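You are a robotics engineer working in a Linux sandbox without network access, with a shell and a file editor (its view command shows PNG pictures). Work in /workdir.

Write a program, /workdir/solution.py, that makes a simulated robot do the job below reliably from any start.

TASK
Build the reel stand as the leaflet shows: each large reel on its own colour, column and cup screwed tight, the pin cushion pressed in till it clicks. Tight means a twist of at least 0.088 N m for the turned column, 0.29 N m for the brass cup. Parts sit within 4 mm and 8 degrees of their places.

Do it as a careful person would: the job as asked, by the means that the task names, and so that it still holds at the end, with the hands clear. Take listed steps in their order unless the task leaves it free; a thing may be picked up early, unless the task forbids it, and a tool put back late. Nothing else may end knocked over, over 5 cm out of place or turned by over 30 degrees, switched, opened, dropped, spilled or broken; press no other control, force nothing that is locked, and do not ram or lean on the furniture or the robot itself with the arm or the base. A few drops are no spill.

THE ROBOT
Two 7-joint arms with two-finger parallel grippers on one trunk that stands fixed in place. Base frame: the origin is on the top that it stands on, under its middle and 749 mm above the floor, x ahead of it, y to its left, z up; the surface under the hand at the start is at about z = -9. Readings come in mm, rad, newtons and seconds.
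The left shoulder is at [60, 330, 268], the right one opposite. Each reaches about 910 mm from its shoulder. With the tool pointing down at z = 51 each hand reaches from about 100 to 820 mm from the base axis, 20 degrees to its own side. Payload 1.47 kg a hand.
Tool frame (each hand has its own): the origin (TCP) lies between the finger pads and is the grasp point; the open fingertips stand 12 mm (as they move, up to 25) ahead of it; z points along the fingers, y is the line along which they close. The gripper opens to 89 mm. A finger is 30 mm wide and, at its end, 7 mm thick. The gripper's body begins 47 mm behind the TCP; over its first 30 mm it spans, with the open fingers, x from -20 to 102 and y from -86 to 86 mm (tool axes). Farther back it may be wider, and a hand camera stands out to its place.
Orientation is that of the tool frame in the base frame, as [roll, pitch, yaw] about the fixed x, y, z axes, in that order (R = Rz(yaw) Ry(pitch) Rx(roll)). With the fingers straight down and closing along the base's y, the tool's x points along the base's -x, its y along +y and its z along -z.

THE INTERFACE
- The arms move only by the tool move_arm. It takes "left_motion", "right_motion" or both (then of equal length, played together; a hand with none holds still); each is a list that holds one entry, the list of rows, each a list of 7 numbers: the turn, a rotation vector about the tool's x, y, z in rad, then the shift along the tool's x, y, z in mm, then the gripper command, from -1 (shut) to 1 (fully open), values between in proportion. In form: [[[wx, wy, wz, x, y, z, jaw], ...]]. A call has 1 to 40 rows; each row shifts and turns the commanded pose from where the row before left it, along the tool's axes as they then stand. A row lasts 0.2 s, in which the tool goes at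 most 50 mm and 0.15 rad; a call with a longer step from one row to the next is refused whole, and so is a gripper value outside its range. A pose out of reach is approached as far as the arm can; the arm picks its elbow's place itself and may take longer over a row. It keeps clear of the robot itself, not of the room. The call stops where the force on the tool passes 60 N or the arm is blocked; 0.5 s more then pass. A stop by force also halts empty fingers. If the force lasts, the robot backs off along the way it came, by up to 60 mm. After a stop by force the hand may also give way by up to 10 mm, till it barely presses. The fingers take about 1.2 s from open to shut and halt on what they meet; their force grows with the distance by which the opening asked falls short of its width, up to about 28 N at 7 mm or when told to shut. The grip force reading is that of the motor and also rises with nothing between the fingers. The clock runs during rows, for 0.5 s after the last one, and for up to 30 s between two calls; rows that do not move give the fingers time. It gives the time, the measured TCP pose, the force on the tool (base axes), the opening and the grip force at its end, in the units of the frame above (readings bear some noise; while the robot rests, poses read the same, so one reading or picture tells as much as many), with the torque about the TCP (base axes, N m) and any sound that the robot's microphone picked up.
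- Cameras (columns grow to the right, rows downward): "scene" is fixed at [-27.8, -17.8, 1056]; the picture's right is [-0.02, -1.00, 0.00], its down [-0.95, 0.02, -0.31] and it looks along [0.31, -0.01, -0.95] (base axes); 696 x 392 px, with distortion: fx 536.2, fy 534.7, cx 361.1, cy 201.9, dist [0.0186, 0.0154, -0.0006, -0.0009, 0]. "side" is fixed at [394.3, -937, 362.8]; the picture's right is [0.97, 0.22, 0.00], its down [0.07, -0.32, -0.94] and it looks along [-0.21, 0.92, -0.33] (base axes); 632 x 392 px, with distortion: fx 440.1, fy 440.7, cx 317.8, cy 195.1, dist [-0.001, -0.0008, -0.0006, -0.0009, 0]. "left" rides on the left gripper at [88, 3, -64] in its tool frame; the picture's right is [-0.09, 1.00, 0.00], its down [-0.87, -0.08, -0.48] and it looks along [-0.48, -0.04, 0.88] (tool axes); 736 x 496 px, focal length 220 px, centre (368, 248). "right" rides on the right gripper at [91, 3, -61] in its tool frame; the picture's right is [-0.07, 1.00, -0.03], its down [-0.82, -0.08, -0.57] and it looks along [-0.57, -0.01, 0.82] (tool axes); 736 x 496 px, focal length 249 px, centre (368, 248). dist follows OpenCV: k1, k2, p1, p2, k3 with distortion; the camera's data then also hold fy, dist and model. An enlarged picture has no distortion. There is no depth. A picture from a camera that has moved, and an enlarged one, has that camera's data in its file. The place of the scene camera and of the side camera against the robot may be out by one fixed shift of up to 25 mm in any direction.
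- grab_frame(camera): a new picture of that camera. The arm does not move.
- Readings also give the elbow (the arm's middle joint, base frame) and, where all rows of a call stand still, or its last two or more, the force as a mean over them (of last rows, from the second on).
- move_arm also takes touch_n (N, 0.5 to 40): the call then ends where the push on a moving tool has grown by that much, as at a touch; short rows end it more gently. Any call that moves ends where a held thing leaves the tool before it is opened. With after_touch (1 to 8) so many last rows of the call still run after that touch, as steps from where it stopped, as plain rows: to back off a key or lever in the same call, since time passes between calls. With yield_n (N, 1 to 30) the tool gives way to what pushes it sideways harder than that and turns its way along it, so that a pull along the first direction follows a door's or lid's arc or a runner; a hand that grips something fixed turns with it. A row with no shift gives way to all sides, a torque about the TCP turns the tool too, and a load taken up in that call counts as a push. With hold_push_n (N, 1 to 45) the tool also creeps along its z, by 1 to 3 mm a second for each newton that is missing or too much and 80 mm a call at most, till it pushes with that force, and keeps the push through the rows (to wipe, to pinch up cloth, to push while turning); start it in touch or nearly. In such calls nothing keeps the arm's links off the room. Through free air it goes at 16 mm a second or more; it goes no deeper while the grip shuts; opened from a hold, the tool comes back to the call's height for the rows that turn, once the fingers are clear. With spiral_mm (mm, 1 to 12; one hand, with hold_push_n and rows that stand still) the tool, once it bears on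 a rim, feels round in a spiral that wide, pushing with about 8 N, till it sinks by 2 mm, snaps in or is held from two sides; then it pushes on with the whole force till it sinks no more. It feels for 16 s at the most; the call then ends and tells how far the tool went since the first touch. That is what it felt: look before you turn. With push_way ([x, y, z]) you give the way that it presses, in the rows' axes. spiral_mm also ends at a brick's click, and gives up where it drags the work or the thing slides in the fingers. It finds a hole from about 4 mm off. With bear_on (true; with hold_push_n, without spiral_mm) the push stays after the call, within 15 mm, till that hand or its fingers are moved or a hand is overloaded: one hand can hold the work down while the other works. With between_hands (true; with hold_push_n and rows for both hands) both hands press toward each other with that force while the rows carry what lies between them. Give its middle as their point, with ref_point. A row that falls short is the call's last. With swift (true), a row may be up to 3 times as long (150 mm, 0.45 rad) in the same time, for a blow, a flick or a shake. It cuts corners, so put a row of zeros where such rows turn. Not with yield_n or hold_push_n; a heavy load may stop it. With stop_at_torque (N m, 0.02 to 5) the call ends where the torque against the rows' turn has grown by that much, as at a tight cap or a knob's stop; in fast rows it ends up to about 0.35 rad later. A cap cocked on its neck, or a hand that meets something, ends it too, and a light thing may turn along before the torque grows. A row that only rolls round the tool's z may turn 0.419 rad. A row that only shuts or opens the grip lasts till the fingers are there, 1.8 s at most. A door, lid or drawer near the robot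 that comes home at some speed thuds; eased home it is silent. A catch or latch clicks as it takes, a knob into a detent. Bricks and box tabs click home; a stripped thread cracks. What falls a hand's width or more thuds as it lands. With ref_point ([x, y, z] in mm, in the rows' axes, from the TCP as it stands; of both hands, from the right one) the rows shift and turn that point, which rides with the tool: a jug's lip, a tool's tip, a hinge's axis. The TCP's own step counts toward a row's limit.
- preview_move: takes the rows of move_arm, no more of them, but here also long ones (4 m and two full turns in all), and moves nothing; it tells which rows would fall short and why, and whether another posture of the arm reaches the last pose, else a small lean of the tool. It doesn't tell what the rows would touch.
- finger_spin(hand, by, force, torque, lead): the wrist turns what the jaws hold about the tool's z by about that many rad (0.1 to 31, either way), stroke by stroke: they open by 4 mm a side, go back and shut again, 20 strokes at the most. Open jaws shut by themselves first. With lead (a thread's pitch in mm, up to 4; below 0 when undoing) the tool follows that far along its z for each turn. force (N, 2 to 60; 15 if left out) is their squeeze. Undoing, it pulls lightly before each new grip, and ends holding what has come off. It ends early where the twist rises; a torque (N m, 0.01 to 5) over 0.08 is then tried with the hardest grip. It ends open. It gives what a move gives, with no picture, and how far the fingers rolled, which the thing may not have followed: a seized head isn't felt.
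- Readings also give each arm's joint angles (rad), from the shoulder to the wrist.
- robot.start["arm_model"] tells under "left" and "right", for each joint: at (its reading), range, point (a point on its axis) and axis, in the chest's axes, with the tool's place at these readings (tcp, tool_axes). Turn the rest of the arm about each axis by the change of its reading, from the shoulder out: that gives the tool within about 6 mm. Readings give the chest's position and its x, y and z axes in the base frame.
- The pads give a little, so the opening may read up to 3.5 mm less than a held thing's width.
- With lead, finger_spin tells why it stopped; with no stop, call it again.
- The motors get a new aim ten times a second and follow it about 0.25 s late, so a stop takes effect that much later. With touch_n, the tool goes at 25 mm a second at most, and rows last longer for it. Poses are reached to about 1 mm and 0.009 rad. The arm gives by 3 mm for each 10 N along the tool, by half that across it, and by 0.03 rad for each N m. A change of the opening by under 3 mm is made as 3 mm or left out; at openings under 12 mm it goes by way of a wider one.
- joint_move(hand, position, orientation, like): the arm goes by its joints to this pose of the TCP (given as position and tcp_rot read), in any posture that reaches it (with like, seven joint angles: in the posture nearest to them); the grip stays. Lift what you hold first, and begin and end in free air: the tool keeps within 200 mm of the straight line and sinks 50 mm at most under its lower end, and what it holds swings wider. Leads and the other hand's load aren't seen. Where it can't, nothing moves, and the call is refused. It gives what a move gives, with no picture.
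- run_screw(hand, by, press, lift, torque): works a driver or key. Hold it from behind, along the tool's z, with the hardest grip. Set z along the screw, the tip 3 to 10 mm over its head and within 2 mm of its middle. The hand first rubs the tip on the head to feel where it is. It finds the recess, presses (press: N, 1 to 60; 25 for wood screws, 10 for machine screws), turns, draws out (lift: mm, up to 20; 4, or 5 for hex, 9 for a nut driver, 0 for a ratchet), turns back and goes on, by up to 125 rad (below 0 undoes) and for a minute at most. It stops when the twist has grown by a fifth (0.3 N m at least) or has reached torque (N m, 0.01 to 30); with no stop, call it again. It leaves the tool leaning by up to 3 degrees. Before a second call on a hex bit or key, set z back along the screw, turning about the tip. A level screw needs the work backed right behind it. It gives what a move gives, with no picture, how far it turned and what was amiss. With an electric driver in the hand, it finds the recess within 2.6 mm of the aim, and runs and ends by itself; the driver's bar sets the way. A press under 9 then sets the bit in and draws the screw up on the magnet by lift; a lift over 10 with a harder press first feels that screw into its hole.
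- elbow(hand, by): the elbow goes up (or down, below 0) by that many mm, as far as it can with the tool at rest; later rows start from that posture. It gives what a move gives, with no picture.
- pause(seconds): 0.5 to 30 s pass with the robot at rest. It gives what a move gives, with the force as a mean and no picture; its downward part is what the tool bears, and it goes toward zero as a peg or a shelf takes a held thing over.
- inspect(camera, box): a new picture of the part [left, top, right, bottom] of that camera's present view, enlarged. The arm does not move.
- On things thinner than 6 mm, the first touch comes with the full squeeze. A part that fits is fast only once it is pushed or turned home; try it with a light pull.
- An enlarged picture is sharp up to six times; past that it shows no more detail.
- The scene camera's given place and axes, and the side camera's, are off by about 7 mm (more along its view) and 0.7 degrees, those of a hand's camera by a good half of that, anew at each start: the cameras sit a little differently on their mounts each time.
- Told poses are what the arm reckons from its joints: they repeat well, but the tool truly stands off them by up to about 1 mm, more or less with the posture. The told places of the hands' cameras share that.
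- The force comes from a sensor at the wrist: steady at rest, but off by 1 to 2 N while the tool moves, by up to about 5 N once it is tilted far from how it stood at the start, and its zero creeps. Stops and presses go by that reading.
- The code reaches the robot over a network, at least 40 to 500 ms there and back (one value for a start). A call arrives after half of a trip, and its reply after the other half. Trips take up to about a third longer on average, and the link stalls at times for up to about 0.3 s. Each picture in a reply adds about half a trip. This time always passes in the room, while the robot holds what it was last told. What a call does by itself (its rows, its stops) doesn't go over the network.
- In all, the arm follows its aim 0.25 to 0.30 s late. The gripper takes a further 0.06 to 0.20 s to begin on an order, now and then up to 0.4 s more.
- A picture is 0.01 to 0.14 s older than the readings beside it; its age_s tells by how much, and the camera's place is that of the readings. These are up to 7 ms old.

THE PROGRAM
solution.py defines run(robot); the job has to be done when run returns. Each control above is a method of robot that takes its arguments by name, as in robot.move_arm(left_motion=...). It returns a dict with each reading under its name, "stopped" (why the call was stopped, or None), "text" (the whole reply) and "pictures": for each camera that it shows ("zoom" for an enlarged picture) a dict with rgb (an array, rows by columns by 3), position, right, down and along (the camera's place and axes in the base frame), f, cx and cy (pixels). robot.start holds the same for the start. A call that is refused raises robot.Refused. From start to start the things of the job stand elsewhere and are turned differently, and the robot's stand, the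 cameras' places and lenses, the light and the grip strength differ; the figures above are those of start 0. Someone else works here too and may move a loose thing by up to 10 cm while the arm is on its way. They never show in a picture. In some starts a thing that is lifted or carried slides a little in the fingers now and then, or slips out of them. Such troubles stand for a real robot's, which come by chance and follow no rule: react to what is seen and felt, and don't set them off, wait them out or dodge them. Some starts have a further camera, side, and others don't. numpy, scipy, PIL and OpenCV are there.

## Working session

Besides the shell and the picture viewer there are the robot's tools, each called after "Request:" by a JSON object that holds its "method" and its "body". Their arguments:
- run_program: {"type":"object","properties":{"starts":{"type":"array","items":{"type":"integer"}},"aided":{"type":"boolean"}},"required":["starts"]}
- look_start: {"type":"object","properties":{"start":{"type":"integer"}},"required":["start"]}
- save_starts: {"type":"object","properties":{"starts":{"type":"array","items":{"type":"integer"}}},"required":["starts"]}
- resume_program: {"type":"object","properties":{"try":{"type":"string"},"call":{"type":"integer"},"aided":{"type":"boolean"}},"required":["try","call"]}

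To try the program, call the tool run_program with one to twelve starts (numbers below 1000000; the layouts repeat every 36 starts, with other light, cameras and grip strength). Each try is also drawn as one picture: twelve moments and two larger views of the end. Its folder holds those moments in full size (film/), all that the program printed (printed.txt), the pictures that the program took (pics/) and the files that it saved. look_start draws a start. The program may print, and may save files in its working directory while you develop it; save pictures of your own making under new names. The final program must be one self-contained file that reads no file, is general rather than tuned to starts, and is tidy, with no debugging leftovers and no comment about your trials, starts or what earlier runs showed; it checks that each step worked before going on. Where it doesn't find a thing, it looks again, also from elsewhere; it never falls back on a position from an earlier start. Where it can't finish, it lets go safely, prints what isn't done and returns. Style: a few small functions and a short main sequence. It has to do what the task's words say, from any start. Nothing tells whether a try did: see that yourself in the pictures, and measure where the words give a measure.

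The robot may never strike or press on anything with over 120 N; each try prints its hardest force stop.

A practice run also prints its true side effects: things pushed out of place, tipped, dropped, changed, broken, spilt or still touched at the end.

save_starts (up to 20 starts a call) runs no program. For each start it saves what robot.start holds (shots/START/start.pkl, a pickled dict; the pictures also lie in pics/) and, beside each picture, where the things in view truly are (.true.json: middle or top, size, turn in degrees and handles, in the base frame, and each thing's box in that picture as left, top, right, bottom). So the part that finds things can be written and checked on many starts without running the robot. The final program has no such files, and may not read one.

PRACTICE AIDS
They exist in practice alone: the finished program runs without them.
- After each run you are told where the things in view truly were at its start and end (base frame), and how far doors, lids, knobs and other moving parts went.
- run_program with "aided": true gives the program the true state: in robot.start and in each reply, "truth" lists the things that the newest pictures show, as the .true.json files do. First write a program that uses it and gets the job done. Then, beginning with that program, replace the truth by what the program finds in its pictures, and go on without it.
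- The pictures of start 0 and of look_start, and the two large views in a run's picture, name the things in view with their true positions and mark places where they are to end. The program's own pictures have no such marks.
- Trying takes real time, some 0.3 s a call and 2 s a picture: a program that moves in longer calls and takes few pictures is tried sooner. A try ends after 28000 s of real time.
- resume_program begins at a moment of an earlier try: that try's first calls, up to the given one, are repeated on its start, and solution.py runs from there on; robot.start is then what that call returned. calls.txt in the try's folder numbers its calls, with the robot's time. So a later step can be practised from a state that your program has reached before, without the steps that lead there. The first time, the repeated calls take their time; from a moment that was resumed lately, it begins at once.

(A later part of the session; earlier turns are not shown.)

Request:
{"method": "run_program", "body": {"starts": [365,366,367,368,369,370,371,372,373,374]}}

```text
start 365: the program ran to its end; ended at 1371 s after 952 calls; force stops 0; side effects: none; picture: runs/070_start365/film.png
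truly, at the start (base frame, mm): reel stand base middle [284.0, 55.0, 24.0], turned -78.0 degrees; large red reel middle [423.0, -414.0, 19.0], turned -33.0 degrees; large yellow reel middle [370.0, 192.0, 19.0], turned 117.0 degrees; large green reel middle [354.0, 363.0, 19.0], turned 94.0 degrees; large blue reel middle [256.0, 199.0, 19.0], turned 40.0 degrees; large pink reel middle [432.0, 165.0, 19.0], turned -80.0 degrees; upper tier middle [129.0, -184.0, 11.0], turned 77.0 degrees; brass pin middle [333.0, -155.0, 24.0], turned -178.0 degrees; small white reel middle [90.0, 178.0, 12.0], turned 38.0 degrees; brass pin middle [361.0, -178.0, 24.0], turned 72.0 degrees; small white reel middle [285.0, -110.0, 12.0], turned 170.0 degrees; brass pin middle [388.0, -201.0, 24.0], turned 168.0 degrees; small white reel middle [457.0, -353.0, 12.0], turned -176.0 degrees; brass pin middle [416.0, -224.0, 24.0], turned -139.0 degrees; small white reel middle [184.0, -410.0, 12.0], turned -167.0 degrees; turned column middle [332.0, 269.0, 12.0], turned -112.0 degrees
truly, at the end (base frame, mm): reel stand base middle [284.0, 55.0, 24.0], turned -78.0 degrees; large red reel middle [226.0, 42.0, 37.0], turned -50.0 degrees; large yellow reel middle [279.0, -5.0, 37.0], turned 70.0 degrees; large green reel middle [339.0, 31.0, 37.0], turned 86.0 degrees; large blue reel middle [323.0, 99.0, 37.0], turned -5.0 degrees; large pink reel middle [255.0, 106.0, 37.0], turned -28.0 degrees; upper tier middle [285.0, 55.0, 101.0], turned -167.0 degrees; brass pin middle [242.0, 45.0, 111.0], turned -108.0 degrees; small white reel middle [294.0, 12.0, 116.0], turned -59.0 degrees; brass pin middle [294.0, 12.0, 111.0], turned 161.0 degrees; small white reel middle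 [243.0, 45.0, 116.0], turned -140.0 degrees; brass pin middle [327.0, 65.0, 111.0], turned 145.0 degrees; small white reel middle [328.0, 65.0, 116.0], turned -138.0 degrees; brass pin middle [275.0, 98.0, 112.0], turned -47.0 degrees; small white reel middle [276.0, 99.0, 116.0], turned 101.0 degrees; turned column middle [284.0, 55.0, 70.0], turned -144.0 degrees
large reel: the fingers did not get hold
The reel stand is built.

start 366: the program ran to its end; ended at 1374 s after 837 calls; force stops 0; side effects: none; picture: runs/070_start366/film.png
truly, at the start (base frame, mm): reel stand base middle [302.0, 23.0, 21.0], turned -74.0 degrees; large red reel middle [186.0, -314.0, 16.0], turned -90.0 degrees; large yellow reel middle [359.0, -343.0, 16.0], turned 164.0 degrees; large green reel middle [340.0, -131.0, 16.0], turned 12.0 degrees; large blue reel middle [473.0, -8.0, 16.0], turned -128.0 degrees; large pink reel middle [275.0, 192.0, 16.0], turned 103.0 degrees; upper tier middle [191.0, -161.0, 7.0], turned 150.0 degrees; brass pin middle [393.0, 414.0, 21.0], turned -71.0 degrees; small white reel middle [452.0, 354.0, 8.0], turned -167.0 degrees; brass pin middle [357.0, 406.0, 21.0], turned -14.0 degrees; small white reel middle [125.0, 221.0, 8.0], turned -8.0 degrees; brass pin middle [321.0, 398.0, 21.0], turned 127.0 degrees; small white reel middle [448.0, -333.0, 8.0], turned -80.0 degrees; brass pin middle [285.0, 389.0, 21.0], turned 156.0 degrees; small white reel middle [184.0, 183.0, 8.0], turned -81.0 degrees; turned column middle [380.0, -188.0, 8.0], turned 86.0 degrees
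truly, at the end (base frame, mm): reel stand base middle [303.0, 24.0, 21.0], turned -74.0 degrees; large red reel middle [245.0, 8.0, 34.0], turned 124.0 degrees; large yellow reel middle [302.0, -37.0, 34.0], turned -143.0 degrees; large green reel middle [361.0, 3.0, 34.0], turned 37.0 degrees; large blue reel middle [341.0, 73.0, 34.0], turned 178.0 degrees; large pink reel middle [268.0, 76.0, 34.0], turned 88.0 degrees; upper tier middle [303.0, 24.0, 99.0], turned -164.0 degrees; brass pin middle [291.0, 67.0, 111.0], turned -157.0 degrees; small white reel middle [292.0, 67.0, 116.0], turned 171.0 degrees; brass pin middle [347.0, 36.0, 111.0], turned -12.0 degrees; small white reel middle [316.0, -20.0, 116.0], turned -173.0 degrees; brass pin middle [315.0, -20.0, 111.0], turned 40.0 degrees; small white reel middle [346.0, 36.0, 116.0], turned -64.0 degrees; brass pin middle [260.0, 11.0, 111.0], turned 163.0 degrees; small white reel middle [260.0, 11.0, 116.0], turned -123.0 degrees; turned column middle [303.0, 24.0, 68.0], turned 7.0 degrees
The reel stand is built.

start 367: the program ran to its end; ended at 1275 s after 854 calls; force stops 0; side effects: none; picture: runs/070_start367/film.png
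truly, at the start (base frame, mm): reel stand base middle [314.0, -106.0, 26.0], turned -95.0 degrees; large red reel middle [514.0, 142.0, 21.0], turned 47.0 degrees; large yellow reel middle [177.0, 58.0, 21.0], turned -59.0 degrees; large green reel middle [428.0, -510.0, 21.0], turned 71.0 degrees; large blue reel middle [366.0, -439.0, 21.0], turned 159.0 degrees; large pink reel middle [449.0, 18.0, 21.0], turned -13.0 degrees; upper tier middle [143.0, -165.0, 13.0], turned 49.0 degrees; brass pin middle [374.0, -258.0, 26.0], turned 75.0 degrees; small white reel middle [383.0, -210.0, 14.0], turned 173.0 degrees; brass pin middle [375.0, -294.0, 26.0], turned 128.0 degrees; small white reel middle [343.0, -504.0, 14.0], turned 73.0 degrees; brass pin middle [376.0, -329.0, 26.0], turned 74.0 degrees; small white reel middle [369.0, 254.0, 14.0], turned -102.0 degrees; brass pin middle [377.0, -365.0, 26.0], turned -45.0 degrees; small white reel middle [76.0, 126.0, 14.0], turned 98.0 degrees; turned column middle [349.0, 31.0, 14.0], turned 117.0 degrees
truly, at the end (base frame, mm): reel stand base middle [363.0, -87.0, 26.0], turned -95.0 degrees; large red reel middle [304.0, -82.0, 39.0], turned 28.0 degrees; large yellow reel middle [340.0, -142.0, 39.0], turned -140.0 degrees; large green reel middle [408.0, -126.0, 39.0], turned -7.0 degrees; large blue reel middle [412.0, -56.0, 39.0], turned 138.0 degrees; large pink reel middle [349.0, -30.0, 39.0], turned 21.0 degrees; upper tier middle [363.0, -87.0, 102.0], turned -95.0 degrees; brass pin middle [320.0, -83.0, 113.0], turned 70.0 degrees; small white reel middle [320.0, -83.0, 118.0], turned -100.0 degrees; brass pin middle [360.0, -130.0, 113.0], turned -149.0 degrees; small white reel middle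 [367.0, -44.0, 118.0], turned 103.0 degrees; brass pin middle [407.0, -91.0, 113.0], turned 70.0 degrees; small white reel middle [407.0, -91.0, 118.0], turned -94.0 degrees; brass pin middle [367.0, -44.0, 113.0], turned 64.0 degrees; small white reel middle [360.0, -129.0, 118.0], turned 130.0 degrees; turned column middle [363.0, -87.0, 71.0], turned 111.0 degrees
tier: the base is not where it was seen
The reel stand is built.

start 368: the program ran to its end; ended at 1194 s after 797 calls; force stops 0; side effects: none; picture: runs/070_start368/film.png
truly, at the start (base frame, mm): reel stand base middle [308.0, -30.0, 25.0], turned -83.0 degrees; large red reel middle [173.0, 374.0, 20.0], turned 31.0 degrees; large yellow reel middle [411.0, 156.0, 20.0], turned -65.0 degrees; large green reel middle [461.0, 1.0, 20.0], turned 176.0 degrees; large blue reel middle [574.0, -304.0, 20.0], turned 60.0 degrees; large pink reel middle [344.0, 263.0, 20.0], turned 130.0 degrees; upper tier middle [245.0, -231.0, 12.0], turned -60.0 degrees; brass pin middle [447.0, -86.0, 25.0], turned -32.0 degrees; small white reel middle [387.0, -210.0, 13.0], turned -138.0 degrees; brass pin middle [451.0, -121.0, 25.0], turned -55.0 degrees; small white reel middle [225.0, 264.0, 13.0], turned 69.0 degrees; brass pin middle [455.0, -156.0, 25.0], turned 1.0 degrees; small white reel middle [424.0, 109.0, 13.0], turned 45.0 degrees; brass pin middle [459.0, -191.0, 25.0], turned 110.0 degrees; small white reel middle [380.0, -318.0, 13.0], turned 126.0 degrees; turned column middle [244.0, 124.0, 13.0], turned -36.0 degrees
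truly, at the end (base frame, mm): reel stand base middle [307.0, -28.0, 25.0], turned -84.0 degrees; large red reel middle [249.0, -35.0, 38.0], turned -146.0 degrees; large yellow reel middle [294.0, -86.0, 38.0], turned -78.0 degrees; large green reel middle [358.0, -58.0, 38.0], turned 160.0 degrees; large blue reel middle [351.0, 11.0, 38.0], turned 107.0 degrees; large pink reel middle [283.0, 24.0, 38.0], turned 98.0 degrees; upper tier middle [307.0, -29.0, 100.0], turned 6.0 degrees; brass pin middle [265.0, -33.0, 111.0], turned -46.0 degrees; small white reel middle [264.0, -33.0, 116.0], turned -149.0 degrees; brass pin middle [313.0, -72.0, 111.0], turned 13.0 degrees; small white reel middle [351.0, -24.0, 116.0], turned -82.0 degrees; brass pin middle [350.0, -24.0, 111.0], turned -21.0 degrees; small white reel middle [313.0, -72.0, 116.0], turned -5.0 degrees; brass pin middle [302.0, 14.0, 111.0], turned -169.0 degrees; small white reel middle [303.0, 14.0, 116.0], turned -136.0 degrees; turned column middle [307.0, -28.0, 70.0], turned 89.0 degrees
The reel stand is built.

start 369: the program ran to its end; ended at 1220 s after 807 calls; force stops 0; side effects: none; picture: runs/070_start369/film.png
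truly, at the start (base frame, mm): reel stand base middle [258.0, 39.0, 23.0], turned -95.0 degrees; large red reel middle [142.0, 193.0, 18.0], turned 3.0 degrees; large yellow reel middle [471.0, -257.0, 18.0], turned -64.0 degrees; large green reel middle [133.0, -77.0, 18.0], turned 155.0 degrees; large blue reel middle [398.0, 24.0, 18.0], turned -142.0 degrees; large pink reel middle [171.0, -273.0, 18.0], turned -106.0 degrees; upper tier middle [309.0, -137.0, 11.0], turned -10.0 degrees; brass pin middle [431.0, -22.0, 23.0], turned 176.0 degrees; small white reel middle [403.0, 252.0, 12.0], turned -149.0 degrees; brass pin middle [423.0, -56.0, 23.0], turned 97.0 degrees; small white reel middle [357.0, 199.0, 12.0], turned -39.0 degrees; brass pin middle [416.0, -89.0, 23.0], turned 19.0 degrees; small white reel middle [245.0, 338.0, 12.0], turned 125.0 degrees; brass pin middle [409.0, -123.0, 23.0], turned 101.0 degrees; small white reel middle [362.0, -393.0, 12.0], turned 155.0 degrees; turned column middle [268.0, 193.0, 12.0], turned -67.0 degrees
truly, at the end (base frame, mm): reel stand base middle [257.0, 39.0, 23.0], turned -96.0 degrees; large red reel middle [200.0, 45.0, 35.0], turned -55.0 degrees; large yellow reel middle [234.0, -13.0, 35.0], turned -42.0 degrees; large green reel middle [301.0, 0.0, 35.0], turned -170.0 degrees; large blue reel middle [307.0, 66.0, 35.0], turned -91.0 degrees; large pink reel middle [246.0, 94.0, 35.0], turned -37.0 degrees; upper tier middle [257.0, 38.0, 96.0], turned -6.0 degrees; brass pin middle [216.0, 43.0, 107.0], turned -158.0 degrees; small white reel middle [253.0, -2.0, 111.0], turned 91.0 degrees; brass pin middle [253.0, -3.0, 107.0], turned 32.0 degrees; small white reel middle [215.0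, 43.0, 111.0], turned -82.0 degrees; brass pin middle [299.0, 34.0, 107.0], turned 77.0 degrees; small white reel middle [300.0, 34.0, 111.0], turned -73.0 degrees; brass pin middle [262.0, 80.0, 107.0], turned 152.0 degrees; small white reel middle [262.0, 79.0, 111.0], turned -177.0 degrees; turned column middle [257.0, 39.0, 67.0], turned -107.0 degrees
The reel stand is built.

start 370: the program ran to its end; ended at 1289 s after 877 calls; force stops 0; side effects: none; picture: runs/070_start370/film.png
truly, at the start (base frame, mm): reel stand base middle [314.0, 69.0, 23.0], turned -17.0 degrees; large red reel middle [343.0, -238.0, 18.0], turned -180.0 degrees; large yellow reel middle [219.0, 333.0, 18.0], turned 83.0 degrees; large green reel middle [392.0, 483.0, 18.0], turned 167.0 degrees; large blue reel middle [449.0, 205.0, 18.0], turned 58.0 degrees; large pink reel middle [526.0, -275.0, 18.0], turned -43.0 degrees; upper tier middle [297.0, -153.0, 10.0], turned -102.0 degrees; brass pin middle [445.0, -98.0, 23.0], turned -42.0 degrees; small white reel middle [458.0, -54.0, 11.0], turned -50.0 degrees; brass pin middle [434.0, -131.0, 23.0], turned 153.0 degrees; small white reel middle [274.0, 286.0, 11.0], turned -46.0 degrees; brass pin middle [423.0, -163.0, 23.0], turned -30.0 degrees; small white reel middle [528.0, 202.0, 11.0], turned 157.0 degrees; brass pin middle [412.0, -196.0, 23.0], turned 178.0 degrees; small white reel middle [344.0, -326.0, 11.0], turned -91.0 degrees; turned column middle [163.0, 147.0, 11.0], turned 95.0 degrees
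truly, at the end (base frame, mm): reel stand base middle [314.0, 70.0, 23.0], turned -17.0 degrees; large red reel middle [297.0, 16.0, 35.0], turned -59.0 degrees; large yellow reel middle [362.0, 38.0, 35.0], turned 83.0 degrees; large green reel middle [361.0, 105.0, 35.0], turned -112.0 degrees; large blue reel middle [296.0, 124.0, 35.0], turned -1.0 degrees; large pink reel middle [256.0, 70.0, 35.0], turned -24.0 degrees; upper tier middle [315.0, 71.0, 97.0], turned -17.0 degrees; brass pin middle [302.0, 31.0, 107.0], turned -5.0 degrees; small white reel middle [302.0, 31.0, 112.0], turned -48.0 degrees; brass pin middle [355.0, 59.0, 107.0], turned 113.0 degrees; small white reel middle [354.0, 59.0, 112.0], turned -172.0 degrees; brass pin middle [327.0, 112.0, 107.0], turned 4.0 degrees; small white reel middle [327.0, 111.0, 112.0], turned 145.0 degrees; brass pin middle [274.0, 84.0, 107.0], turned 141.0 degrees; small white reel middle [274.0, 85.0, 112.0], turned -111.0 degrees; turned column middle [314.0, 70.0, 67.0], turned -168.0 degrees
large reel: the fingers did not get hold
The reel stand is built.

start 371: the program ran to its end; ended at 1354 s after 894 calls; force stops 0; side effects: none; picture: runs/070_start371/film.png
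truly, at the start (base frame, mm): reel stand base middle [304.0, 24.0, 16.0], turned -119.0 degrees; large red reel middle [574.0, -301.0, 11.0], turned 62.0 degrees; large yellow reel middle [421.0, -357.0, 11.0], turned 160.0 degrees; large green reel middle [243.0, -368.0, 11.0], turned -103.0 degrees; large blue reel middle [500.0, -198.0, 11.0], turned -158.0 degrees; large pink reel middle [158.0, 214.0, 11.0], turned 39.0 degrees; upper tier middle [293.0, -253.0, 4.0], turned -132.0 degrees; brass pin middle [412.0, -140.0, 16.0], turned 94.0 degrees; small white reel middle [455.0, -50.0, 4.0], turned -176.0 degrees; brass pin middle [412.0, -174.0, 16.0], turned -5.0 degrees; small white reel middle [303.0, 301.0, 4.0], turned -149.0 degrees; brass pin middle [413.0, -208.0, 16.0], turned 40.0 degrees; small white reel middle [447.0, -298.0, 4.0], turned 143.0 degrees; brass pin middle [413.0, -243.0, 16.0], turned 160.0 degrees; small white reel middle [329.0, 248.0, 4.0], turned 31.0 degrees; turned column middle [133.0, -19.0, 4.0], turned 163.0 degrees
truly, at the end (base frame, mm): reel stand base middle [303.0, 25.0, 16.0], turned -120.0 degrees; large red reel middle [253.0, 54.0, 28.0], turned 41.0 degrees; large yellow reel middle [260.0, -13.0, 28.0], turned -174.0 degrees; large green reel middle [326.0, -26.0, 28.0], turned 164.0 degrees; large blue reel middle [360.0, 32.0, 28.0], turned -165.0 degrees; large pink reel middle [315.0, 81.0, 28.0], turned 94.0 degrees; upper tier middle [303.0, 25.0, 89.0], turned -120.0 degrees; brass pin middle [267.0, 46.0, 100.0], turned -134.0 degrees; small white reel middle [267.0, 46.0, 104.0], turned -141.0 degrees; brass pin middle [282.0, -11.0, 100.0], turned 36.0 degrees; small white reel middle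 [339.0, 5.0, 104.0], turned -174.0 degrees; brass pin middle [339.0, 5.0, 100.0], turned -8.0 degrees; small white reel middle [324.0, 61.0, 104.0], turned -107.0 degrees; brass pin middle [324.0, 62.0, 100.0], turned -159.0 degrees; small white reel middle [281.0, -10.0, 104.0], turned -38.0 degrees; turned column middle [303.0, 25.0, 60.0], turned 71.0 degrees
large reel: stopped in row 5 (right hand): the held thing left the tool; the commanded pose is now the measured one
The reel stand is built.

start 372: the program ran to its end; ended at 1283 s after 814 calls; force stops 0; side effects: none; picture: runs/070_start372/film.png
truly, at the start (base frame, mm): reel stand base middle [278.0, 111.0, 29.0], turned -96.0 degrees; large red reel middle [254.0, -95.0, 23.0], turned -172.0 degrees; large yellow reel middle [173.0, -81.0, 23.0], turned 73.0 degrees; large green reel middle [94.0, 77.0, 23.0], turned -169.0 degrees; large blue reel middle [177.0, 418.0, 23.0], turned 172.0 degrees; large pink reel middle [422.0, 131.0, 23.0], turned -23.0 degrees; upper tier middle [410.0, -321.0, 15.0], turned 63.0 degrees; brass pin middle [378.0, -40.0, 29.0], turned 69.0 degrees; small white reel middle [393.0, 350.0, 16.0], turned -165.0 degrees; brass pin middle [389.0, -77.0, 29.0], turned -159.0 degrees; small white reel middle [388.0, 292.0, 16.0], turned 167.0 degrees; brass pin middle [401.0, -114.0, 29.0], turned -102.0 degrees; small white reel middle [172.0, -163.0, 16.0], turned -78.0 degrees; brass pin middle [412.0, -151.0, 29.0], turned 158.0 degrees; small white reel middle [321.0, 431.0, 16.0], turned -141.0 degrees; turned column middle [292.0, 327.0, 16.0], turned -161.0 degrees
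truly, at the end (base frame, mm): reel stand base middle [279.0, 111.0, 29.0], turned -96.0 degrees; large red reel middle [216.0, 118.0, 43.0], turned -127.0 degrees; large yellow reel middle [252.0, 52.0, 43.0], turned 79.0 degrees; large green reel middle [327.0, 68.0, 43.0], turned -144.0 degrees; large blue reel middle [335.0, 142.0, 43.0], turned -133.0 degrees; large pink reel middle [267.0, 174.0, 43.0], turned -62.0 degrees; upper tier middle [279.0, 112.0, 112.0], turned 83.0 degrees; brass pin middle [232.0, 117.0, 124.0], turned 100.0 degrees; small white reel middle [326.0, 106.0, 129.0], turned -137.0 degrees; brass pin middle [274.0, 65.0, 124.0], turned -124.0 degrees; small white reel middle [233.0, 116.0, 129.0], turned -128.0 degrees; brass pin middle [326.0, 106.0, 124.0], turned -50.0 degrees; small white reel middle [274.0, 64.0, 129.0], turned -101.0 degrees; brass pin middle [285.0, 159.0, 124.0], turned -153.0 degrees; small white reel middle [285.0, 159.0, 129.0], turned -179.0 degrees; turned column middle [279.0, 111.0, 78.0], turned -149.0 degrees
The reel stand is built.

start 373: the program ran to its end; ended at 1506 s after 902 calls; force stops 0; side effects: none; picture: runs/070_start373/film.png
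truly, at the start (base frame, mm): reel stand base middle [290.0, 93.0, 26.0], turned -79.0 degrees; large red reel middle [451.0, 209.0, 21.0], turned 34.0 degrees; large yellow reel middle [437.0, -178.0, 21.0], turned -131.0 degrees; large green reel middle [333.0, 354.0, 21.0], turned 101.0 degrees; large blue reel middle [391.0, -213.0, 21.0], turned -109.0 degrees; large pink reel middle [118.0, 60.0, 21.0], turned -28.0 degrees; upper tier middle [158.0, -111.0, 13.0], turned -109.0 degrees; brass pin middle [357.0, -39.0, 26.0], turned 88.0 degrees; small white reel middle [335.0, -251.0, 14.0], turned 160.0 degrees; brass pin middle [362.0, -73.0, 26.0], turned 1.0 degrees; small white reel middle [255.0, 276.0, 14.0], turned -54.0 degrees; brass pin middle [368.0, -108.0, 26.0], turned 36.0 degrees; small white reel middle [445.0, 355.0, 14.0], turned -53.0 degrees; brass pin middle [373.0, -142.0, 26.0], turned 87.0 degrees; small white reel middle [188.0, 368.0, 14.0], turned 83.0 degrees; turned column middle [486.0, 454.0, 14.0], turned 108.0 degrees
truly, at the end (base frame, mm): reel stand base middle [291.0, 93.0, 26.0], turned -79.0 degrees; large red reel middle [234.0, 82.0, 39.0], turned 82.0 degrees; large yellow reel middle [285.0, 35.0, 39.0], turned -19.0 degrees; large green reel middle [344.0, 69.0, 39.0], turned 70.0 degrees; large blue reel middle [331.0, 136.0, 39.0], turned -123.0 degrees; large pink reel middle [263.0, 144.0, 39.0], turned 2.0 degrees; upper tier middle [291.0, 93.0, 101.0], turned 11.0 degrees; brass pin middle [250.0, 85.0, 111.0], turned 139.0 degrees; small white reel middle [283.0, 134.0, 116.0], turned -82.0 degrees; brass pin middle [300.0, 51.0, 111.0], turned -28.0 degrees; small white reel middle [251.0,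 85.0, 116.0], turned -36.0 degrees; brass pin middle [333.0, 101.0, 111.0], turned 77.0 degrees; small white reel middle [333.0, 101.0, 116.0], turned -71.0 degrees; brass pin middle [283.0, 135.0, 111.0], turned 150.0 degrees; small white reel middle [301.0, 50.0, 116.0], turned -153.0 degrees; turned column middle [291.0, 93.0, 71.0], turned -121.0 degrees
tier: the tier does not go home
The reel stand is built.

start 374: the program ran to its end; ended at 815 s after 464 calls; force stops 0; side effects: none; picture: runs/070_start374/film.png
truly, at the start (base frame, mm): reel stand base middle [289.0, -27.0, 21.0], turned -101.0 degrees; large red reel middle [158.0, 91.0, 16.0], turned -169.0 degrees; large yellow reel middle [425.0, -140.0, 16.0], turned -100.0 degrees; large green reel middle [440.0, 294.0, 16.0], turned -111.0 degrees; large blue reel middle [385.0, -386.0, 16.0], turned -171.0 degrees; large pink reel middle [429.0, 56.0, 16.0], turned 121.0 degrees; upper tier middle [203.0, -220.0, 8.0], turned -28.0 degrees; brass pin middle [370.0, -195.0, 21.0], turned -11.0 degrees; small white reel middle [366.0, 368.0, 9.0], turned -87.0 degrees; brass pin middle [380.0, -230.0, 21.0], turned 10.0 degrees; small white reel middle [368.0, 204.0, 9.0], turned 133.0 degrees; brass pin middle [391.0, -265.0, 21.0], turned -130.0 degrees; small white reel middle [495.0, 216.0, 9.0], turned -65.0 degrees; brass pin middle [402.0, -300.0, 21.0], turned -27.0 degrees; small white reel middle [448.0, -385.0, 9.0], turned 90.0 degrees; turned column middle [217.0, 229.0, 9.0], turned -137.0 degrees
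truly, at the end (base frame, mm): reel stand base middle [289.0, -27.0, 21.0], turned -101.0 degrees; large red reel middle [158.0, 91.0, 16.0], turned -169.0 degrees; large yellow reel middle [425.0, -140.0, 16.0], turned -100.0 degrees; large green reel middle [440.0, 294.0, 16.0], turned -111.0 degrees; large blue reel middle [385.0, -386.0, 16.0], turned -171.0 degrees; large pink reel middle [429.0, 56.0, 16.0], turned 121.0 degrees; upper tier middle [203.0, -220.0, 8.0], turned -28.0 degrees; brass pin middle [370.0, -195.0, 21.0], turned -11.0 degrees; small white reel middle [366.0, 368.0, 9.0], turned -87.0 degrees; brass pin middle [380.0, -230.0, 21.0], turned 10.0 degrees; small white reel middle [368.0, 204.0, 9.0], turned 133.0 degrees; brass pin middle [391.0, -265.0, 21.0], turned -130.0 degrees; small white reel middle [495.0, 216.0, 9.0], turned -65.0 degrees; brass pin middle [402.0, -300.0, 21.0], turned -27.0 degrees; small white reel middle [448.0, -385.0, 9.0], turned 90.0 degrees; turned column middle [217.0, 229.0, 9.0], turned -137.0 degrees
column: the column is not to be seen
column: no hand can get at the column
column: the column is not where it was seen
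column: the column is not where it was seen
column: the column is not where it was seen
column: the column is not where it was seen
column: the column is not where it was seen
column: the column is not where it was seen
column: the column is not where it was seen
Stopped, as the column could not be fitted. Not done: column, large reel, large reel, large reel, large reel, large reel, tier, cup, pin, pin, pin, pin, small reel, small reel, small reel, small reel, cushion.
```

View /workdir/runs/070_start374/film.png

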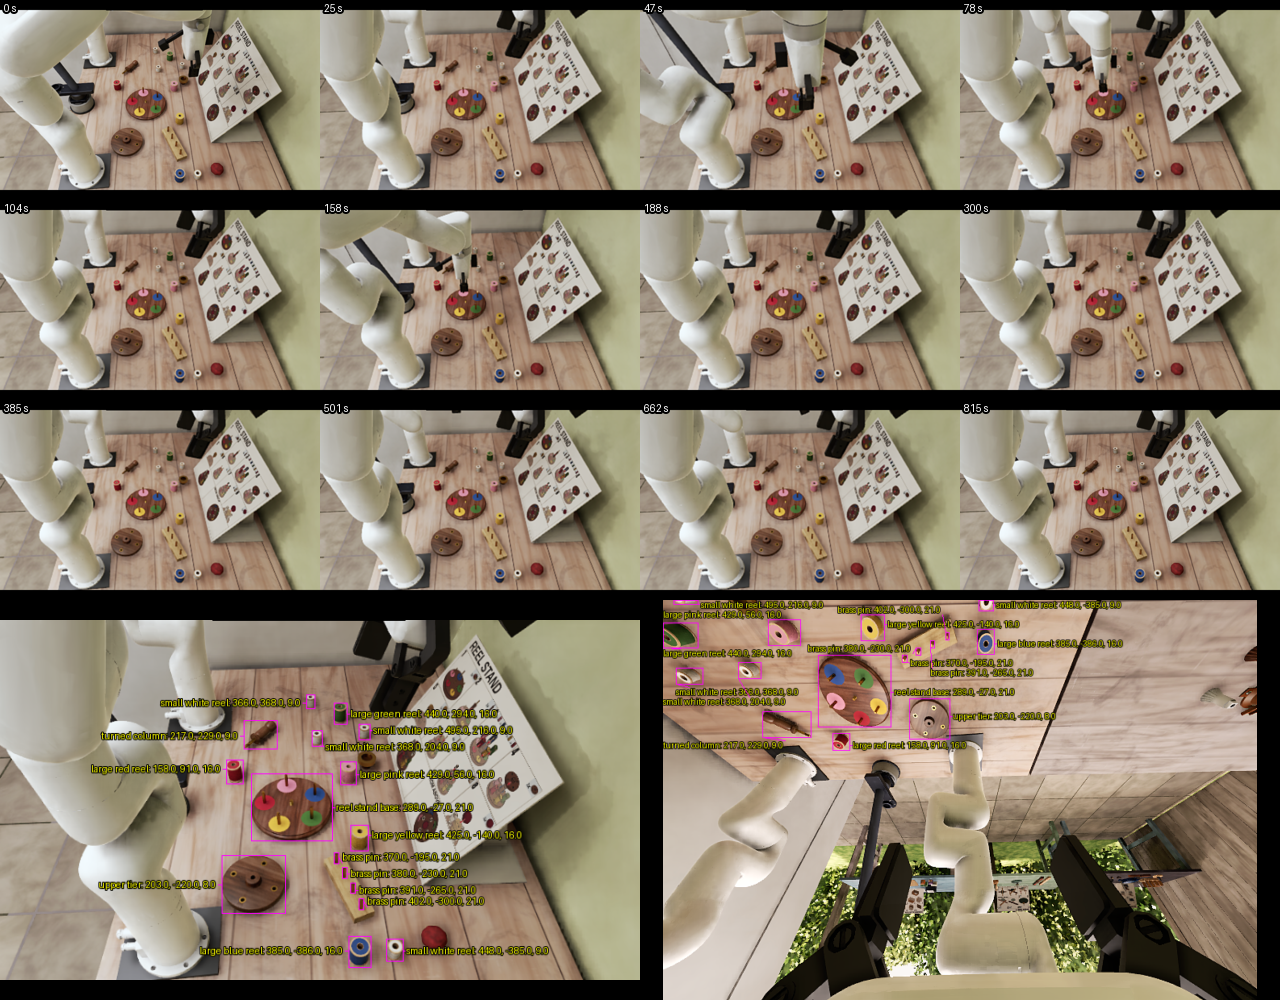

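```bash
cd /workdir; ls runs/070_start374/ runs/070_start374/pics | head -60; cat src/f_find.py
```

```text
runs/070_start374/:
calls.txt
film
film.png
pics
printed.txt
solution.py

runs/070_start374/pics:
000_left.json
000_left.png
000_right.json
000_right.png
000_scene.json
000_scene.png
000_side.json
000_side.png
001_left.json
001_left.png
002_right.json
002_right.png
027_zoom.json
027_zoom.png
030_zoom.json
030_zoom.png
033_zoom.json
033_zoom.png
037_zoom.json
037_zoom.png
047_zoom.json
047_zoom.png
050_zoom.json
050_zoom.png
054_zoom.json
054_zoom.png
057_zoom.json
057_zoom.png
066_zoom.json
066_zoom.png
069_zoom.json
069_zoom.png
074_zoom.json
074_zoom.png
077_zoom.json
077_zoom.png
081_zoom.json
081_zoom.png
086_zoom.json
086_zoom.png
091_zoom.json
091_zoom.png
100_zoom.json
100_zoom.png
104_zoom.json
104_zoom.png
107_zoom.json
107_zoom.png
112_zoom.json
112_zoom.png
116_zoom.json


# ---------------------------------------------------------------- finding things

SIZES = np.arange(0.9, 1.11, 0.02)


def overlook(bench):
    """Pictures of the whole table, from other places each time."""
    views, (ahead, aside, _) = [], circle(5, 30)[bench.surveys % 5] * (bench.surveys > 0)
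    bench.surveys += 1
    for arm in bench.arms:
        arm.grip(89)
        for x, y, tilt, aim in ((330, 345, 0, 160), (400, 345, 0.35, 460), (400, 110, 0.35, 460), (310, 110, 0, 160)):
            travel(bench, arm, pointing((x - abs(ahead), arm.side * (y - abs(aside)), 400), pi, tilt))
            views.append(arm.look(BASE, shift(aim, arm.side * y * 1.2), 115))
    return views


def find_stand(bench, views, scales):
    """Finds the stand by its top deck and what stands on that; its x axis is to point at the red spot."""
    chart, deck = Chart(views, (60, -500), (640, 500), 3 if bench.deck is bench.base else 2), bench.deck
    level = shift(z=-5) if deck.pose is None else shift(z=bench.table) @ turn(z=bearing(deck.pose[:, 0]))
    rests = [level @ turn(z=yaw - pi / 5) for yaw in around(24, 2 * pi / 5)]
    _, pose, scale = search_sizes(chart, bench.crown(deck), rests, scales)
    if deck is bench.base:
        reds = [hue(views, apply(pose, (circle(12, 12) + spot) * scale * bench.scale))[0] for spot in SPOTS]
        reds[0] += 0.3 * bench.sized  # the spot known as the red one may be covered by now
        pose = pose @ turn(z=around(5)[np.argmax(reds)])
    bench.set_stand(bench.base, pose)
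    return scale


def find_leaflet(bench, views):
    chart = Chart(views, (380, -620), (800, 620), 3)
    rests = [shift(z=bench.table) @ turn(z=yaw) for yaw in np.arange(-0.32, 0.33, 0.02)]
    _, pose, scale = search_sizes(chart, LEAFLET, rests, SIZES, abs(chart.cells[..., 1]) < 380)
    bench.leaflet.pose = pose * [scale, scale, scale, 1]


def circle_base(bench, arm):
    """Views of the base from several sides, each with the base's pose as seen from the camera."""
    sightings, shape = [], BASE.moved(scale=bench.scale)
    for spin, distance, tilt in ((0, 400, 0), (-1.1, 280, 0), (-2.2, 140, 0), (-1.3, 170, 0.4), (0, 170, -0.3),
                                 (1.3, 170, 0.4), (2.2, 140, 0)):
        pose = bench.base.pose
        tool = pointing(place(pose), arm.outward(place(pose)) + pi + spin, tilt) @ shift(z=-distance - 5)
        if effort(bench, arm, tool, 89) == np.inf:
            continue
        with suppress(OutOfReach):
            travel(bench, arm, tool)
            view = arm.look(shape, pose, 15)
            pose = sweep(view, shape, pose, pose, (15, 15, 0, 0, 0, 0.06))
            pose, quality = fit(view, shape, pose, pose, (9, 9, 9, 0.03, 0.03, 0.1), 8)
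            if quality < 0.7:
                raise Failed("the base is not where it was seen")
            sightings.append((view, inv(view.pose) @ pose))
            bench.base.pose = shift(*place(pose)[:2], bench.table) @ turn(z=bearing(pose[:, 0]))
    return sightings


def calibrate(bench):
    """Finds how the cameras sit on the hands, along with the base's place and size and how the arms disagree."""
    def misses(x):
        spots, mounts = apply(base(x), SPOTS * x[4]), x[8:].reshape(2, 6)
        rays = [unit(apply(inv(view.told @ nudge(mount)), spots + arm.side * x[5:8]))
                - unit(apply(seen, SPOTS * bench.scale))
                for arm, mount, own in zip(bench.arms, mounts, sightings) for view, seen in own]
        return np.r_[400 * np.ravel(rays), 2 * x[5:8], np.ravel(mounts / np.repeat([4, 0.007], 3))]

    def base(x):
        return bench.base.pose @ shift(*x[:3]) @ turn(z=x[3])

    sightings = [circle_base(bench, arm) for arm in bench.arms]
    best = least_squares(misses, np.r_[np.zeros(4), bench.scale, np.zeros(15)], loss="soft_l1", f_scale=0.5)
    if min(map(len, sightings)) < 3 or np.percentile(abs(best.fun), 85) > 1.5:
        raise Failed("the views of the base do not agree")
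    bench.base.pose, bench.scale = base(best.x), best.x[4]
    for arm, mount in zip(bench.arms, best.x[8:].reshape(2, 6)):
        arm.mount[:] = nudge(mount)


def resting(thing, tilt):
    """Poses of a thing that rests on a level at this tilt, with its middle over the origin."""
    pose = turn(y=tilt) @ shift(z=-thing.height / 2)
    points = apply(pose, thing.shape.rims())
    span = 2 * pi if 0 < tilt < pi else {"tier": pi / 2, "block": pi}.get(thing.name, 0)
    yaws = around(int(span * points[:, 0].max() / 3.5) + 1, span)
    return [shift(z=-points[:, 2].min()) @ turn(z=yaw) @ pose for yaw in yaws]


def settle(views, thing, pose):
    """Fits the height, tilt and spin of a thing that lies propped up on another."""
    for reach, view in product((8, 5, 3), facing(views, thing.middle_at(pose))):
        pose, _ = fit(view, thing.shape, pose, pose, (3, 3, 3, 0.05, 0.05, 0.05), reach)
        pose = sweep(view, thing.shape, pose, pose, (0, 0, 0, 0, 0, pi / 4))
    return pose


def guesses(bench, chart, thing, thorough):
    """Where things of this kind may lie; if thorough, in any way, on any flat top, or already on the seat."""
    posts, poses = bench.posts(), [bench.seat(thing)] if thorough and thing.lay is not None else []
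    if thing.name == "pin" and bench.block.pose is not None:
        poses += [bench.block.pose @ shift(*slot * bench.scale) for slot in SLOTS]
        if not thorough:
            return poses
    decks = [(DECKS[deck.name] * bench.scale, chart.covered(deck.shape.posts(deck.pose)))
             for deck in bench.things() if deck.name in DECKS and thorough]
    for tilt, (height, area) in product(thing.tilts if thorough else thing.tilts[:1], [(0, True), *decks]):
        free = area & ~chart.covered(posts[posts[:, 2] > bench.table + height + 1])
        rests = [shift(z=bench.table + height) @ rest for rest in resting(thing, tilt)]
        if 0 < tilt < 0.6:
            poses += [settle(chart.views, thing, pose) for _, pose in search(chart, thing.looks, rests, free)]
        else:
            poses += [pose for _, pose in search(chart, thing.looks, rests, free, 3 if height else 12)]
    return poses


def rate(bench, views, thing, guess):
    """How well the pictures show a thing near a guessed pose, and the pose as fitted."""
    middle, qualities = thing.middle_at(guess), []
    for view in facing(views, middle):
        view.screens = bench.screens(middle, thing)
        if not qualities:
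            guess = sweep(view, thing.looks, guess, shift(*middle), (3, 3, 0, 0, 0, 0.06))
        pose, quality = fit(view, thing.looks, guess, shift(*middle), (2, 2, 0, 0, 0, 0.05))
        if quality:
            guess = guess if qualities else pose
            qualities.append(quality)
    return np.mean(sorted(qualities)[-2:] or [0]) - 0.2 * bench.missed(middle), guess


def rate_unexpected(bench, views, thing, guess):
    """Marks a sighting down for an odd way or place to lie, and for what was already there at first."""
    quality, pose = rate(bench, views, thing, guess)
    if any(one.name == thing.name and norm((one.middle - thing.middle_at(pose))[:2]) < 18 for one in bench.built):
        return 0, pose
    tilted = abs(pose[2, 2] - np.cos(thing.tilts[0])) > 0.2
    raised = thing.middle_at(pose)[2] > bench.table + thing.height / 2 + 10
    if quality > 0.5:
        quality -= 0.6 * max(0, rate(bench, bench.first_views, thing, pose)[0] - quality / 2)
    return quality - 0.1 - 0.08 * tilted - 0.08 * raised, pose


def find_kind(bench, views, chart, group, likely, thorough):
    """Gives the things of one kind the best of the places that were expected or that the chart suggests."""
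    kind = group[0]
    rated = [rate(bench, views, kind, guess) for guess in likely]
    rated += [rate_unexpected(bench, views, kind, guess) for guess in guesses(bench, chart, kind, thorough)]
    for thing in group:
        quality, pose = max(rated, key=lambda one: one[0], default=(0, None))
        if quality > (0.3 if thorough and thing is kind else 0.4):
            thing.pose = pose
            rated = [one for one in rated if norm(kind.middle_at(one[1]) - thing.middle) > 15]


def find_parts(bench, views):
    """Looks for every loose thing; the striking kinds and the next part claim their places first."""
    chart, sought = Chart(views, (-60, -680), (680, 680), 1.5, bench.first_views), bench.loose[0]
    things = [bench.block, *bench.loose]
    expected = [(one.name, one.pose) for one in things if one.pose is not None and not bench.missed(one.middle)]
    expected += [(one.name, one.pose) for one in bench.first_found if bench.missed(one.middle)]
    for thing in things:
        thing.pose = None
    for name in dict.fromkeys(("tier", "block", sought.name, "cup", "cushion", "large reel", "small reel", "pin")):
        group, likely = [thing for thing in things if thing.name == name], [p for n, p in expected if n == name]
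        if group:
            find_kind(bench, views, chart, group, likely, name == sought.name and bench.first_views)


def share_out(bench, views):
    """Settles which large reel goes on which spot by colour; of like parts, the easiest goes first."""
    for name in ("large reel", "pin", "small reel"):
        group = [part for part in bench.loose if part.name == name]
        found = [replace(part) for part in group if part.pose is not None]
        found.sort(key=lambda one: (bench.missed(one.middle), one.pose[2, 2] < 0.9,
                                    norm(one.middle - place(bench.seat(group[0])))))
        pairs = zip(group, found)
        if found and name == "large reel":
            ring = circle(12, 10 * bench.scale)
            spots = [hue(views, apply(bench.seat(part), ring)) for part in group]
            reels = [hue(views, one.middle + ring + [0, 0, one.height / 2]) for one in found]
            pairs = [(group[i], found[j]) for i, j in zip(*linear_sum_assignment(cdist(spots, reels) ** 2))]
        for part in group:
            part.pose = None
        for part, one in pairs:
            part.pose = one.pose


def survey(bench):
    """Takes stock of the table; the first time, it also sizes the base and sets the cameras right."""
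    views = overlook(bench)
    if not bench.sized:
        bench.base.pose, bench.scale = None, 1.0
        bench.scale = find_stand(bench, views, SIZES[::2])
        find_leaflet(bench, views)
        calibrate(bench)
        bench.resize()
    find_stand(bench, views, [1.0])
    quality, pose = rate(bench, views, bench.deck, bench.deck.pose)
    bench.set_stand(bench.deck, pose)
    if quality < 0.5:
        raise Failed("the stand is not to be seen")
    find_leaflet(bench, views)
    find_parts(bench, views)
    share_out(bench, views)
    if not bench.first_views:
        bench.first_views, bench.first_found = views, [replace(thing) for thing in bench.things()]


def locate(bench, arm, thing):
    """A close look at a thing that should be about where it was last seen. Gives its pose."""
    pose, pivot, span, slack = thing.pose, shift(*thing.middle), 10, (2, 2, 0, 0, 0, 0.05)
    view = arm.look(thing.shape, pose, 18)
    view.screens = bench.screens(thing.middle, thing)
    unmoved = fit(view, thing.looks, pose, pivot, slack)
    if thing in (bench.base, bench.deck):
        spin = pi / 5 if thing is bench.base else pi / 4
        pose, span = sweep(view, bench.crown(thing).moved(-thing.seat), pose, pivot, (10, 10, 0, 0, 0, spin)), 4
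        view.screens = [(shape, pose @ inv(thing.pose) @ at) for shape, at in view.screens]
    pose = sweep(view, thing.looks, pose, pivot, (span, span, 0, 0, 0, span / 80))
    pose, quality = max(fit(view, thing.looks, pose, pivot, slack), unmoved, key=lambda found: found[1])
    if quality < thing.proof:
        raise Failed(f"the {thing.name} is not where it was seen")
    return pose
```

```bash
cd /workdir; cat dev/svonly.py; cat tools/tf; cat tools/tfind.py | cut -c1-220; cat src/c_vision.py
```

```text
def add_part(bench, part):
    clear_hands(bench); survey(bench); raise Failed('survey only')
export OMP_NUM_THREADS=1 OPENBLAS_NUM_THREADS=1; cd /workdir; printf '%s\n' "$@" | xargs -P2 -n1 python3 tools/tfind.py | sort
exec(open('/workdir/tools/off.py').read())
import glob
_fk,_rate,_ru=find_kind,rate,rate_unexpected
inner=[0]
def rate(b,V,t,g):
    r=_rate(b,V,t,g)
    if not inner[0]: R.append((*r,'e'))
    return r
def rate_unexpected(b,V,t,g):
    inner[0]=1; r=_ru(b,V,t,g); inner[0]=0; R.append((*r,'u')); return r
def find_kind(b,V,ch,group,likely,th):
    name=group[0].name
    if os.environ.get('ONLY') and name not in ('tier','block',b.loose[0].name): return
    R.clear(); _fk(b,V,ch,group,likely,th)
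    o=[];seen=[]
    for q,p,k in sorted(R,key=lambda r:-r[0]):
        m=apply(p,[0,0,group[0].height/2])
        if any(norm(m-x)<15 for x in seen): continue
        seen.append(m)
        o.append('%.0f'%(100*q)+('' if not th else k+'(%d,%d,%d)'%tuple(m))+('T%d'%np.degrees(np.arccos(p[2,2].clip(-1,1))) if p[2,2]<.999 and th else ''))
        if len(o)>len(group): break
    out.append(name[:5]+' '+' '.join(o[:-1])+' > '+o[-1])
for f in sys.argv[1:]:
    D=pickle.load(open(f,'rb')); V=[mkview(d) for d in D['views']]; b=mkbench(D); out=[]; R=[]; t0=time.time()
    f1=min(glob.glob(os.path.dirname(f)+'/sv*.pkl'),key=lambda s:int(s.split('sv')[-1][:-4])); D1=pickle.load(open(f1,'rb'))
    b.first_views=[] if f1==f else [mkview(d) for d in D1['views']]
    for _ in range(D.get('built',1)-1): b.built.append(b.loose.pop(0))
    b.set_stand(b.base,b.base.pose); b.misses=D.get('misses',[])
    for t,p in zip([b.block]+b.loose,D.get('before',[])): t.pose=p
    b.first_found=[replace(t,pose=p) for t,p in zip([b.block]+mkbench(D).loose,D1['found']) if p is not None and f1!=f]
    if f1!=f: b.loose[0].lay=D1['found'][D['built']]
    if b.leaflet.pose is None: find_leaflet(b,V)
    find_parts(b,V); print(f[5:8],f.split('start')[1][:-4],'%.0fs'%(time.time()-t0),' | '.join(out),flush=True)

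# ---------------------------------------------------------------- seeing

class View:
    """A hand camera's picture. `mount` is that camera's correction, shared by all its views."""

    def __init__(self, picture, mount):
        self.image = np.log(picture["rgb"].astype(np.float32) + 15)
        self.size = complex(*self.image.shape[1::-1])
        self.focal, self.centre = picture["f"], complex(picture["cx"] - 0.5, picture["cy"] - 0.5)
        self.told = shift(*picture["position"])
        self.told[:3, :3] = np.transpose([picture[axis] for axis in ("right", "down", "along")])
        self.mount, self.fields = mount, {}
        self.hand, self.screens = [], []  # shapes with their poses, which may hide what is looked for

    @property
    def pose(self):
        return self.told @ self.mount

    def project(self, points):
        """Pixels as complex numbers, column + 1j * row."""
        x, y, z = np.moveaxis(apply(inv(self.pose), points), -1, 0)
        return self.centre + self.focal * (x + 1j * y) / np.maximum(z, 1)

    def border(self, pixels):
        rest = self.size - 1 - 1j - pixels
        return np.minimum(np.minimum(pixels.real, pixels.imag), np.minimum(rest.real, rest.imag))

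    def colours(self, pixels, blur=0.7):
        return cv2.remap(cv2.GaussianBlur(self.image, (0, 0), blur), np.float32(pixels.real),
                         np.float32(pixels.imag), cv2.INTER_CUBIC, borderMode=cv2.BORDER_REPLICATE)

    def edges(self, shrink):
        if shrink not in self.fields:
            self.fields[shrink] = edge_field(cv2.resize(self.image, None, None, shrink, shrink, cv2.INTER_AREA))
        return self.fields[shrink]

    def outline(self, shape, pose, count):
        eye = place(self.pose)
        points, tangents = outline(shape, pose, eye, count)
        seen = self.border(self.project(points)) > 3
        for screen, at in self.hand + self.screens:
            seen &= ~hidden(screen, apply(inv(at), points), apply(inv(at), eye))
        return points[seen], tangents[seen]


def edge_field(image):
    """Sharp edges as complex numbers of twice their normal's angle; soft shading is left out."""
    dx, dy = np.gradient(cv2.GaussianBlur(image, (0, 0), 0.5), axis=(0, 1))
    slopes = ((dx + 1j * dy) ** 2).sum(2)
    steep = np.sqrt(abs(slopes))
    sharp = np.maximum(steep - 0.85 * cv2.GaussianBlur(steep, (0, 0), 2.5), 0)
    return slopes / (abs(slopes) + 1e-9) * sharp / (sharp + 0.04)


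class Chart:
    """The directions of the edges in some views, laid out on level planes over a part of the table.

    Edges that earlier views show as well count for less.
    """

    def __init__(self, views, low, high, step, earlier=()):
        self.views, self.earlier, self.step, self.planes = views, earlier, step, {}
        self.cells = np.moveaxis(np.mgrid[low[0]:high[0]:step, low[1]:high[1]:step], 0, -1)
        self.shape = self.cells.shape[:2]
        self.spare = self.shape[1] * int(180 / step)

    def covered(self, posts):
        mask = np.zeros(self.shape, np.uint8)
        for x, y, _, radius in np.rint((posts - [*self.cells[0, 0], 0, 0]) / self.step).astype(int).tolist():
            cv2.circle(mask, (y, x), radius, 1, -1)
        return mask > 0

    def blend(self, views, z):
        points, total, weights = np.insert(self.cells, 2, z, axis=2), 0, 0.01
        for view in views:
            pixels, rays = view.project(points), place(view.pose) - points
            weight = np.clip(view.border(pixels) / 8, 0, 1) * unit(rays)[..., 2] ** 6
            image = view.colours(pixels, 0.4 * self.step * view.focal / max(rays[0, 0, 2], 50))
            total += weight * edge_field(image)
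            weights += weight
        return total / weights

    def plane(self, z):
        if z not in self.planes:
            field = np.pad(np.ravel(self.blend(self.views, z) - 0.4 * self.blend(self.earlier, z)), self.spare)
            self.planes[z] = np.float32([field.real, field.imag])
        return self.planes[z]

    def match(self, points, tangents):
        """For each cell, how well the edges agree with an outline that is shifted there."""
        wanted = -np.exp(2j * bearing(tangents.T))
        wanted -= 0.8 * wanted.mean()  # grain that runs all one way earns little
        score = np.zeros(self.shape, np.float32).ravel()
        for (x, y, z), way in zip(np.rint(points / [self.step, self.step, 3]).astype(int), wanted / abs(wanted).sum()):
            first = self.spare + x * self.shape[1] + y
            score += np.float32([way.real, way.imag]) @ self.plane(3 * z)[:, first:first + score.size]
        return score.reshape(self.shape)


def nearest_edges(view, points, tangents, reach):
    """Searches across an outline for edges: their pixels, the normals (in mm a pixel), their strengths."""
    pixels = view.project(points)
    along = view.project(points + 0.1 * tangents) - pixels
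    along /= abs(along) + 1e-12
    per_mm = view.focal / apply(inv(view.pose), points)[:, 2].mean()
    half = int(2 * reach * per_mm) + 6
    steps = np.arange(-half, half + 1) / 2
    lines = pixels[:, None] + 1j * along[:, None] * steps
    left, right = (view.colours(lines + side * along[:, None], 1.2) for side in (-1, 1))
    across = norm((left + right)[:, 4:] - (left + right)[:, :-4], axis=2) / 2
    strength = across / (across + 0.06 + norm(left - right, axis=2)[:, 2:-2])
    peaks = (across[:, 1:-1] >= across[:, 2:]) & (across[:, 1:-1] >= across[:, :-2])
    strength, steps = strength[:, 1:-1] * peaks, steps[3:-3]
    strength *= 1 - 0.4 * (steps / steps[0]) ** 2
    return pixels + 1j * along * steps[strength.argmax(1)], 1j * along / per_mm, strength.max(1)


def fit(view, shape, guess, pivot, slack, reach=1.5):
    """Draws a shape onto the picture's edges. Gives its pose and the share of its outline that is there.

    `slack` tells how far the pose may differ from the guess along and about the pivot's axes.
    """
    def posed(change):
        return pivoted(guess, pivot, nudge(change * slack))

    def misses(change):
        offsets = view.project(apply(posed(change), points)) - pixels
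        return np.r_[np.arctan(3 * (offsets * normals.conj()).real / width) * strength, change]

    best = np.zeros(6)
    for width in np.geomspace(reach, 0.5, 5):
        points, tangents = view.outline(shape, posed(best), 300)
        if len(points) < 20:
            return guess, 0.0
        pixels, normals, strength = nearest_edges(view, points, tangents, width)
        points = apply(inv(posed(best)), points)
        best = least_squares(misses, best, method="lm", max_nfev=100).x
    return posed(best), np.sum(strength > 0.4) / (len(strength) + 10)


def sweep(view, shape, guess, pivot, spans):
    """Of a grid of poses around the guess, the one whose outline agrees best with the picture."""
    points, tangents = view.outline(shape, guess, 160)
    if len(points) < 10:
        return guess
    shrink = np.clip(round(norm(place(view.pose) - place(pivot)) / view.focal / 0.7, 1), 0.2, 1)
    field, dashes = view.edges(shrink), apply(inv(pivot), [points, points + 0.1 * tangents])
    steps = np.repeat([1.0, 1.5 / norm(dashes, axis=2).max()], 3)
    grids = [step * np.arange(-int(span / step), int(span / step) + 1) for span, step in zip(spans, steps)]
    shifts, results = np.array(list(product(*grids[:3]))), []
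    for angles in product(*grids[3:]):
        starts, ends = apply(pivot @ turn(*angles), dashes)
        wanted = np.exp(2j * np.angle(view.project(ends) - view.project(starts)))
        pixels = (view.project(starts + shifts[:, None] @ pivot[:3, :3].T) + 0.5 + 0.5j) * shrink
        cells = np.ravel_multi_index((pixels.imag.astype(int), pixels.real.astype(int)), field.shape, "clip")
        scores = (field.take(cells) * (wanted - 0.5 * wanted.mean())).real.mean(1)
        results.append((scores.max() - 0.02 * norm(angles), *shifts[scores.argmax()], *angles))
    return pivoted(guess, pivot, nudge(max(results)[1:]))


def search(chart, shape, rests, allowed=True, count=1):
    """The best few places on a chart for a shape in one of its resting poses, as (score, pose)."""
    best = np.zeros(chart.shape, np.float32)
    which = np.zeros(best.shape, int)
    for index, rest in enumerate(rests):
        points, tangents = outline(shape, rest, (0.1, 0, 3000), 120)
        level = abs(tangents[:, 2]) < 0.9
        score = chart.match(points[level], tangents[level]) * allowed
        which[score > best] = index
        best = np.maximum(best, score)
    found = []
    for _ in range(count):
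        cell = np.unravel_index(best.argmax(), best.shape)
        found.append((best[cell], shift(*chart.cells[cell]) @ rests[which[cell]]))
        best[norm(chart.cells - chart.cells[cell], axis=2) < 18] = 0
    return found


def search_sizes(chart, shape, rests, scales, allowed=True):
    """The best place for a shape of unknown size, as (score, pose, scale)."""
    return max(((*search(chart, shape.moved(scale=scale), rests, allowed)[0], scale) for scale in scales),
               key=lambda found: found[0])


def facing(views, point):
    """The few views that show a point best."""
    showing = [view for view in views if view.border(view.project(point)) > 15]
    return sorted(showing, key=lambda view: norm(place(view.pose) - point))[:3]


def hue(views, points):
    """Red and blue against green at some points, with each picture's colour cast taken out."""
    colours = [np.median(view.colours(view.project(points[None]))[0], 0) - np.median(view.image, (0, 1))
               for view in facing(views, points.mean(0))]
    red, green, blue = np.mean(colours or [np.zeros(3)], 0)
    return np.array([red - green, blue - green])
```

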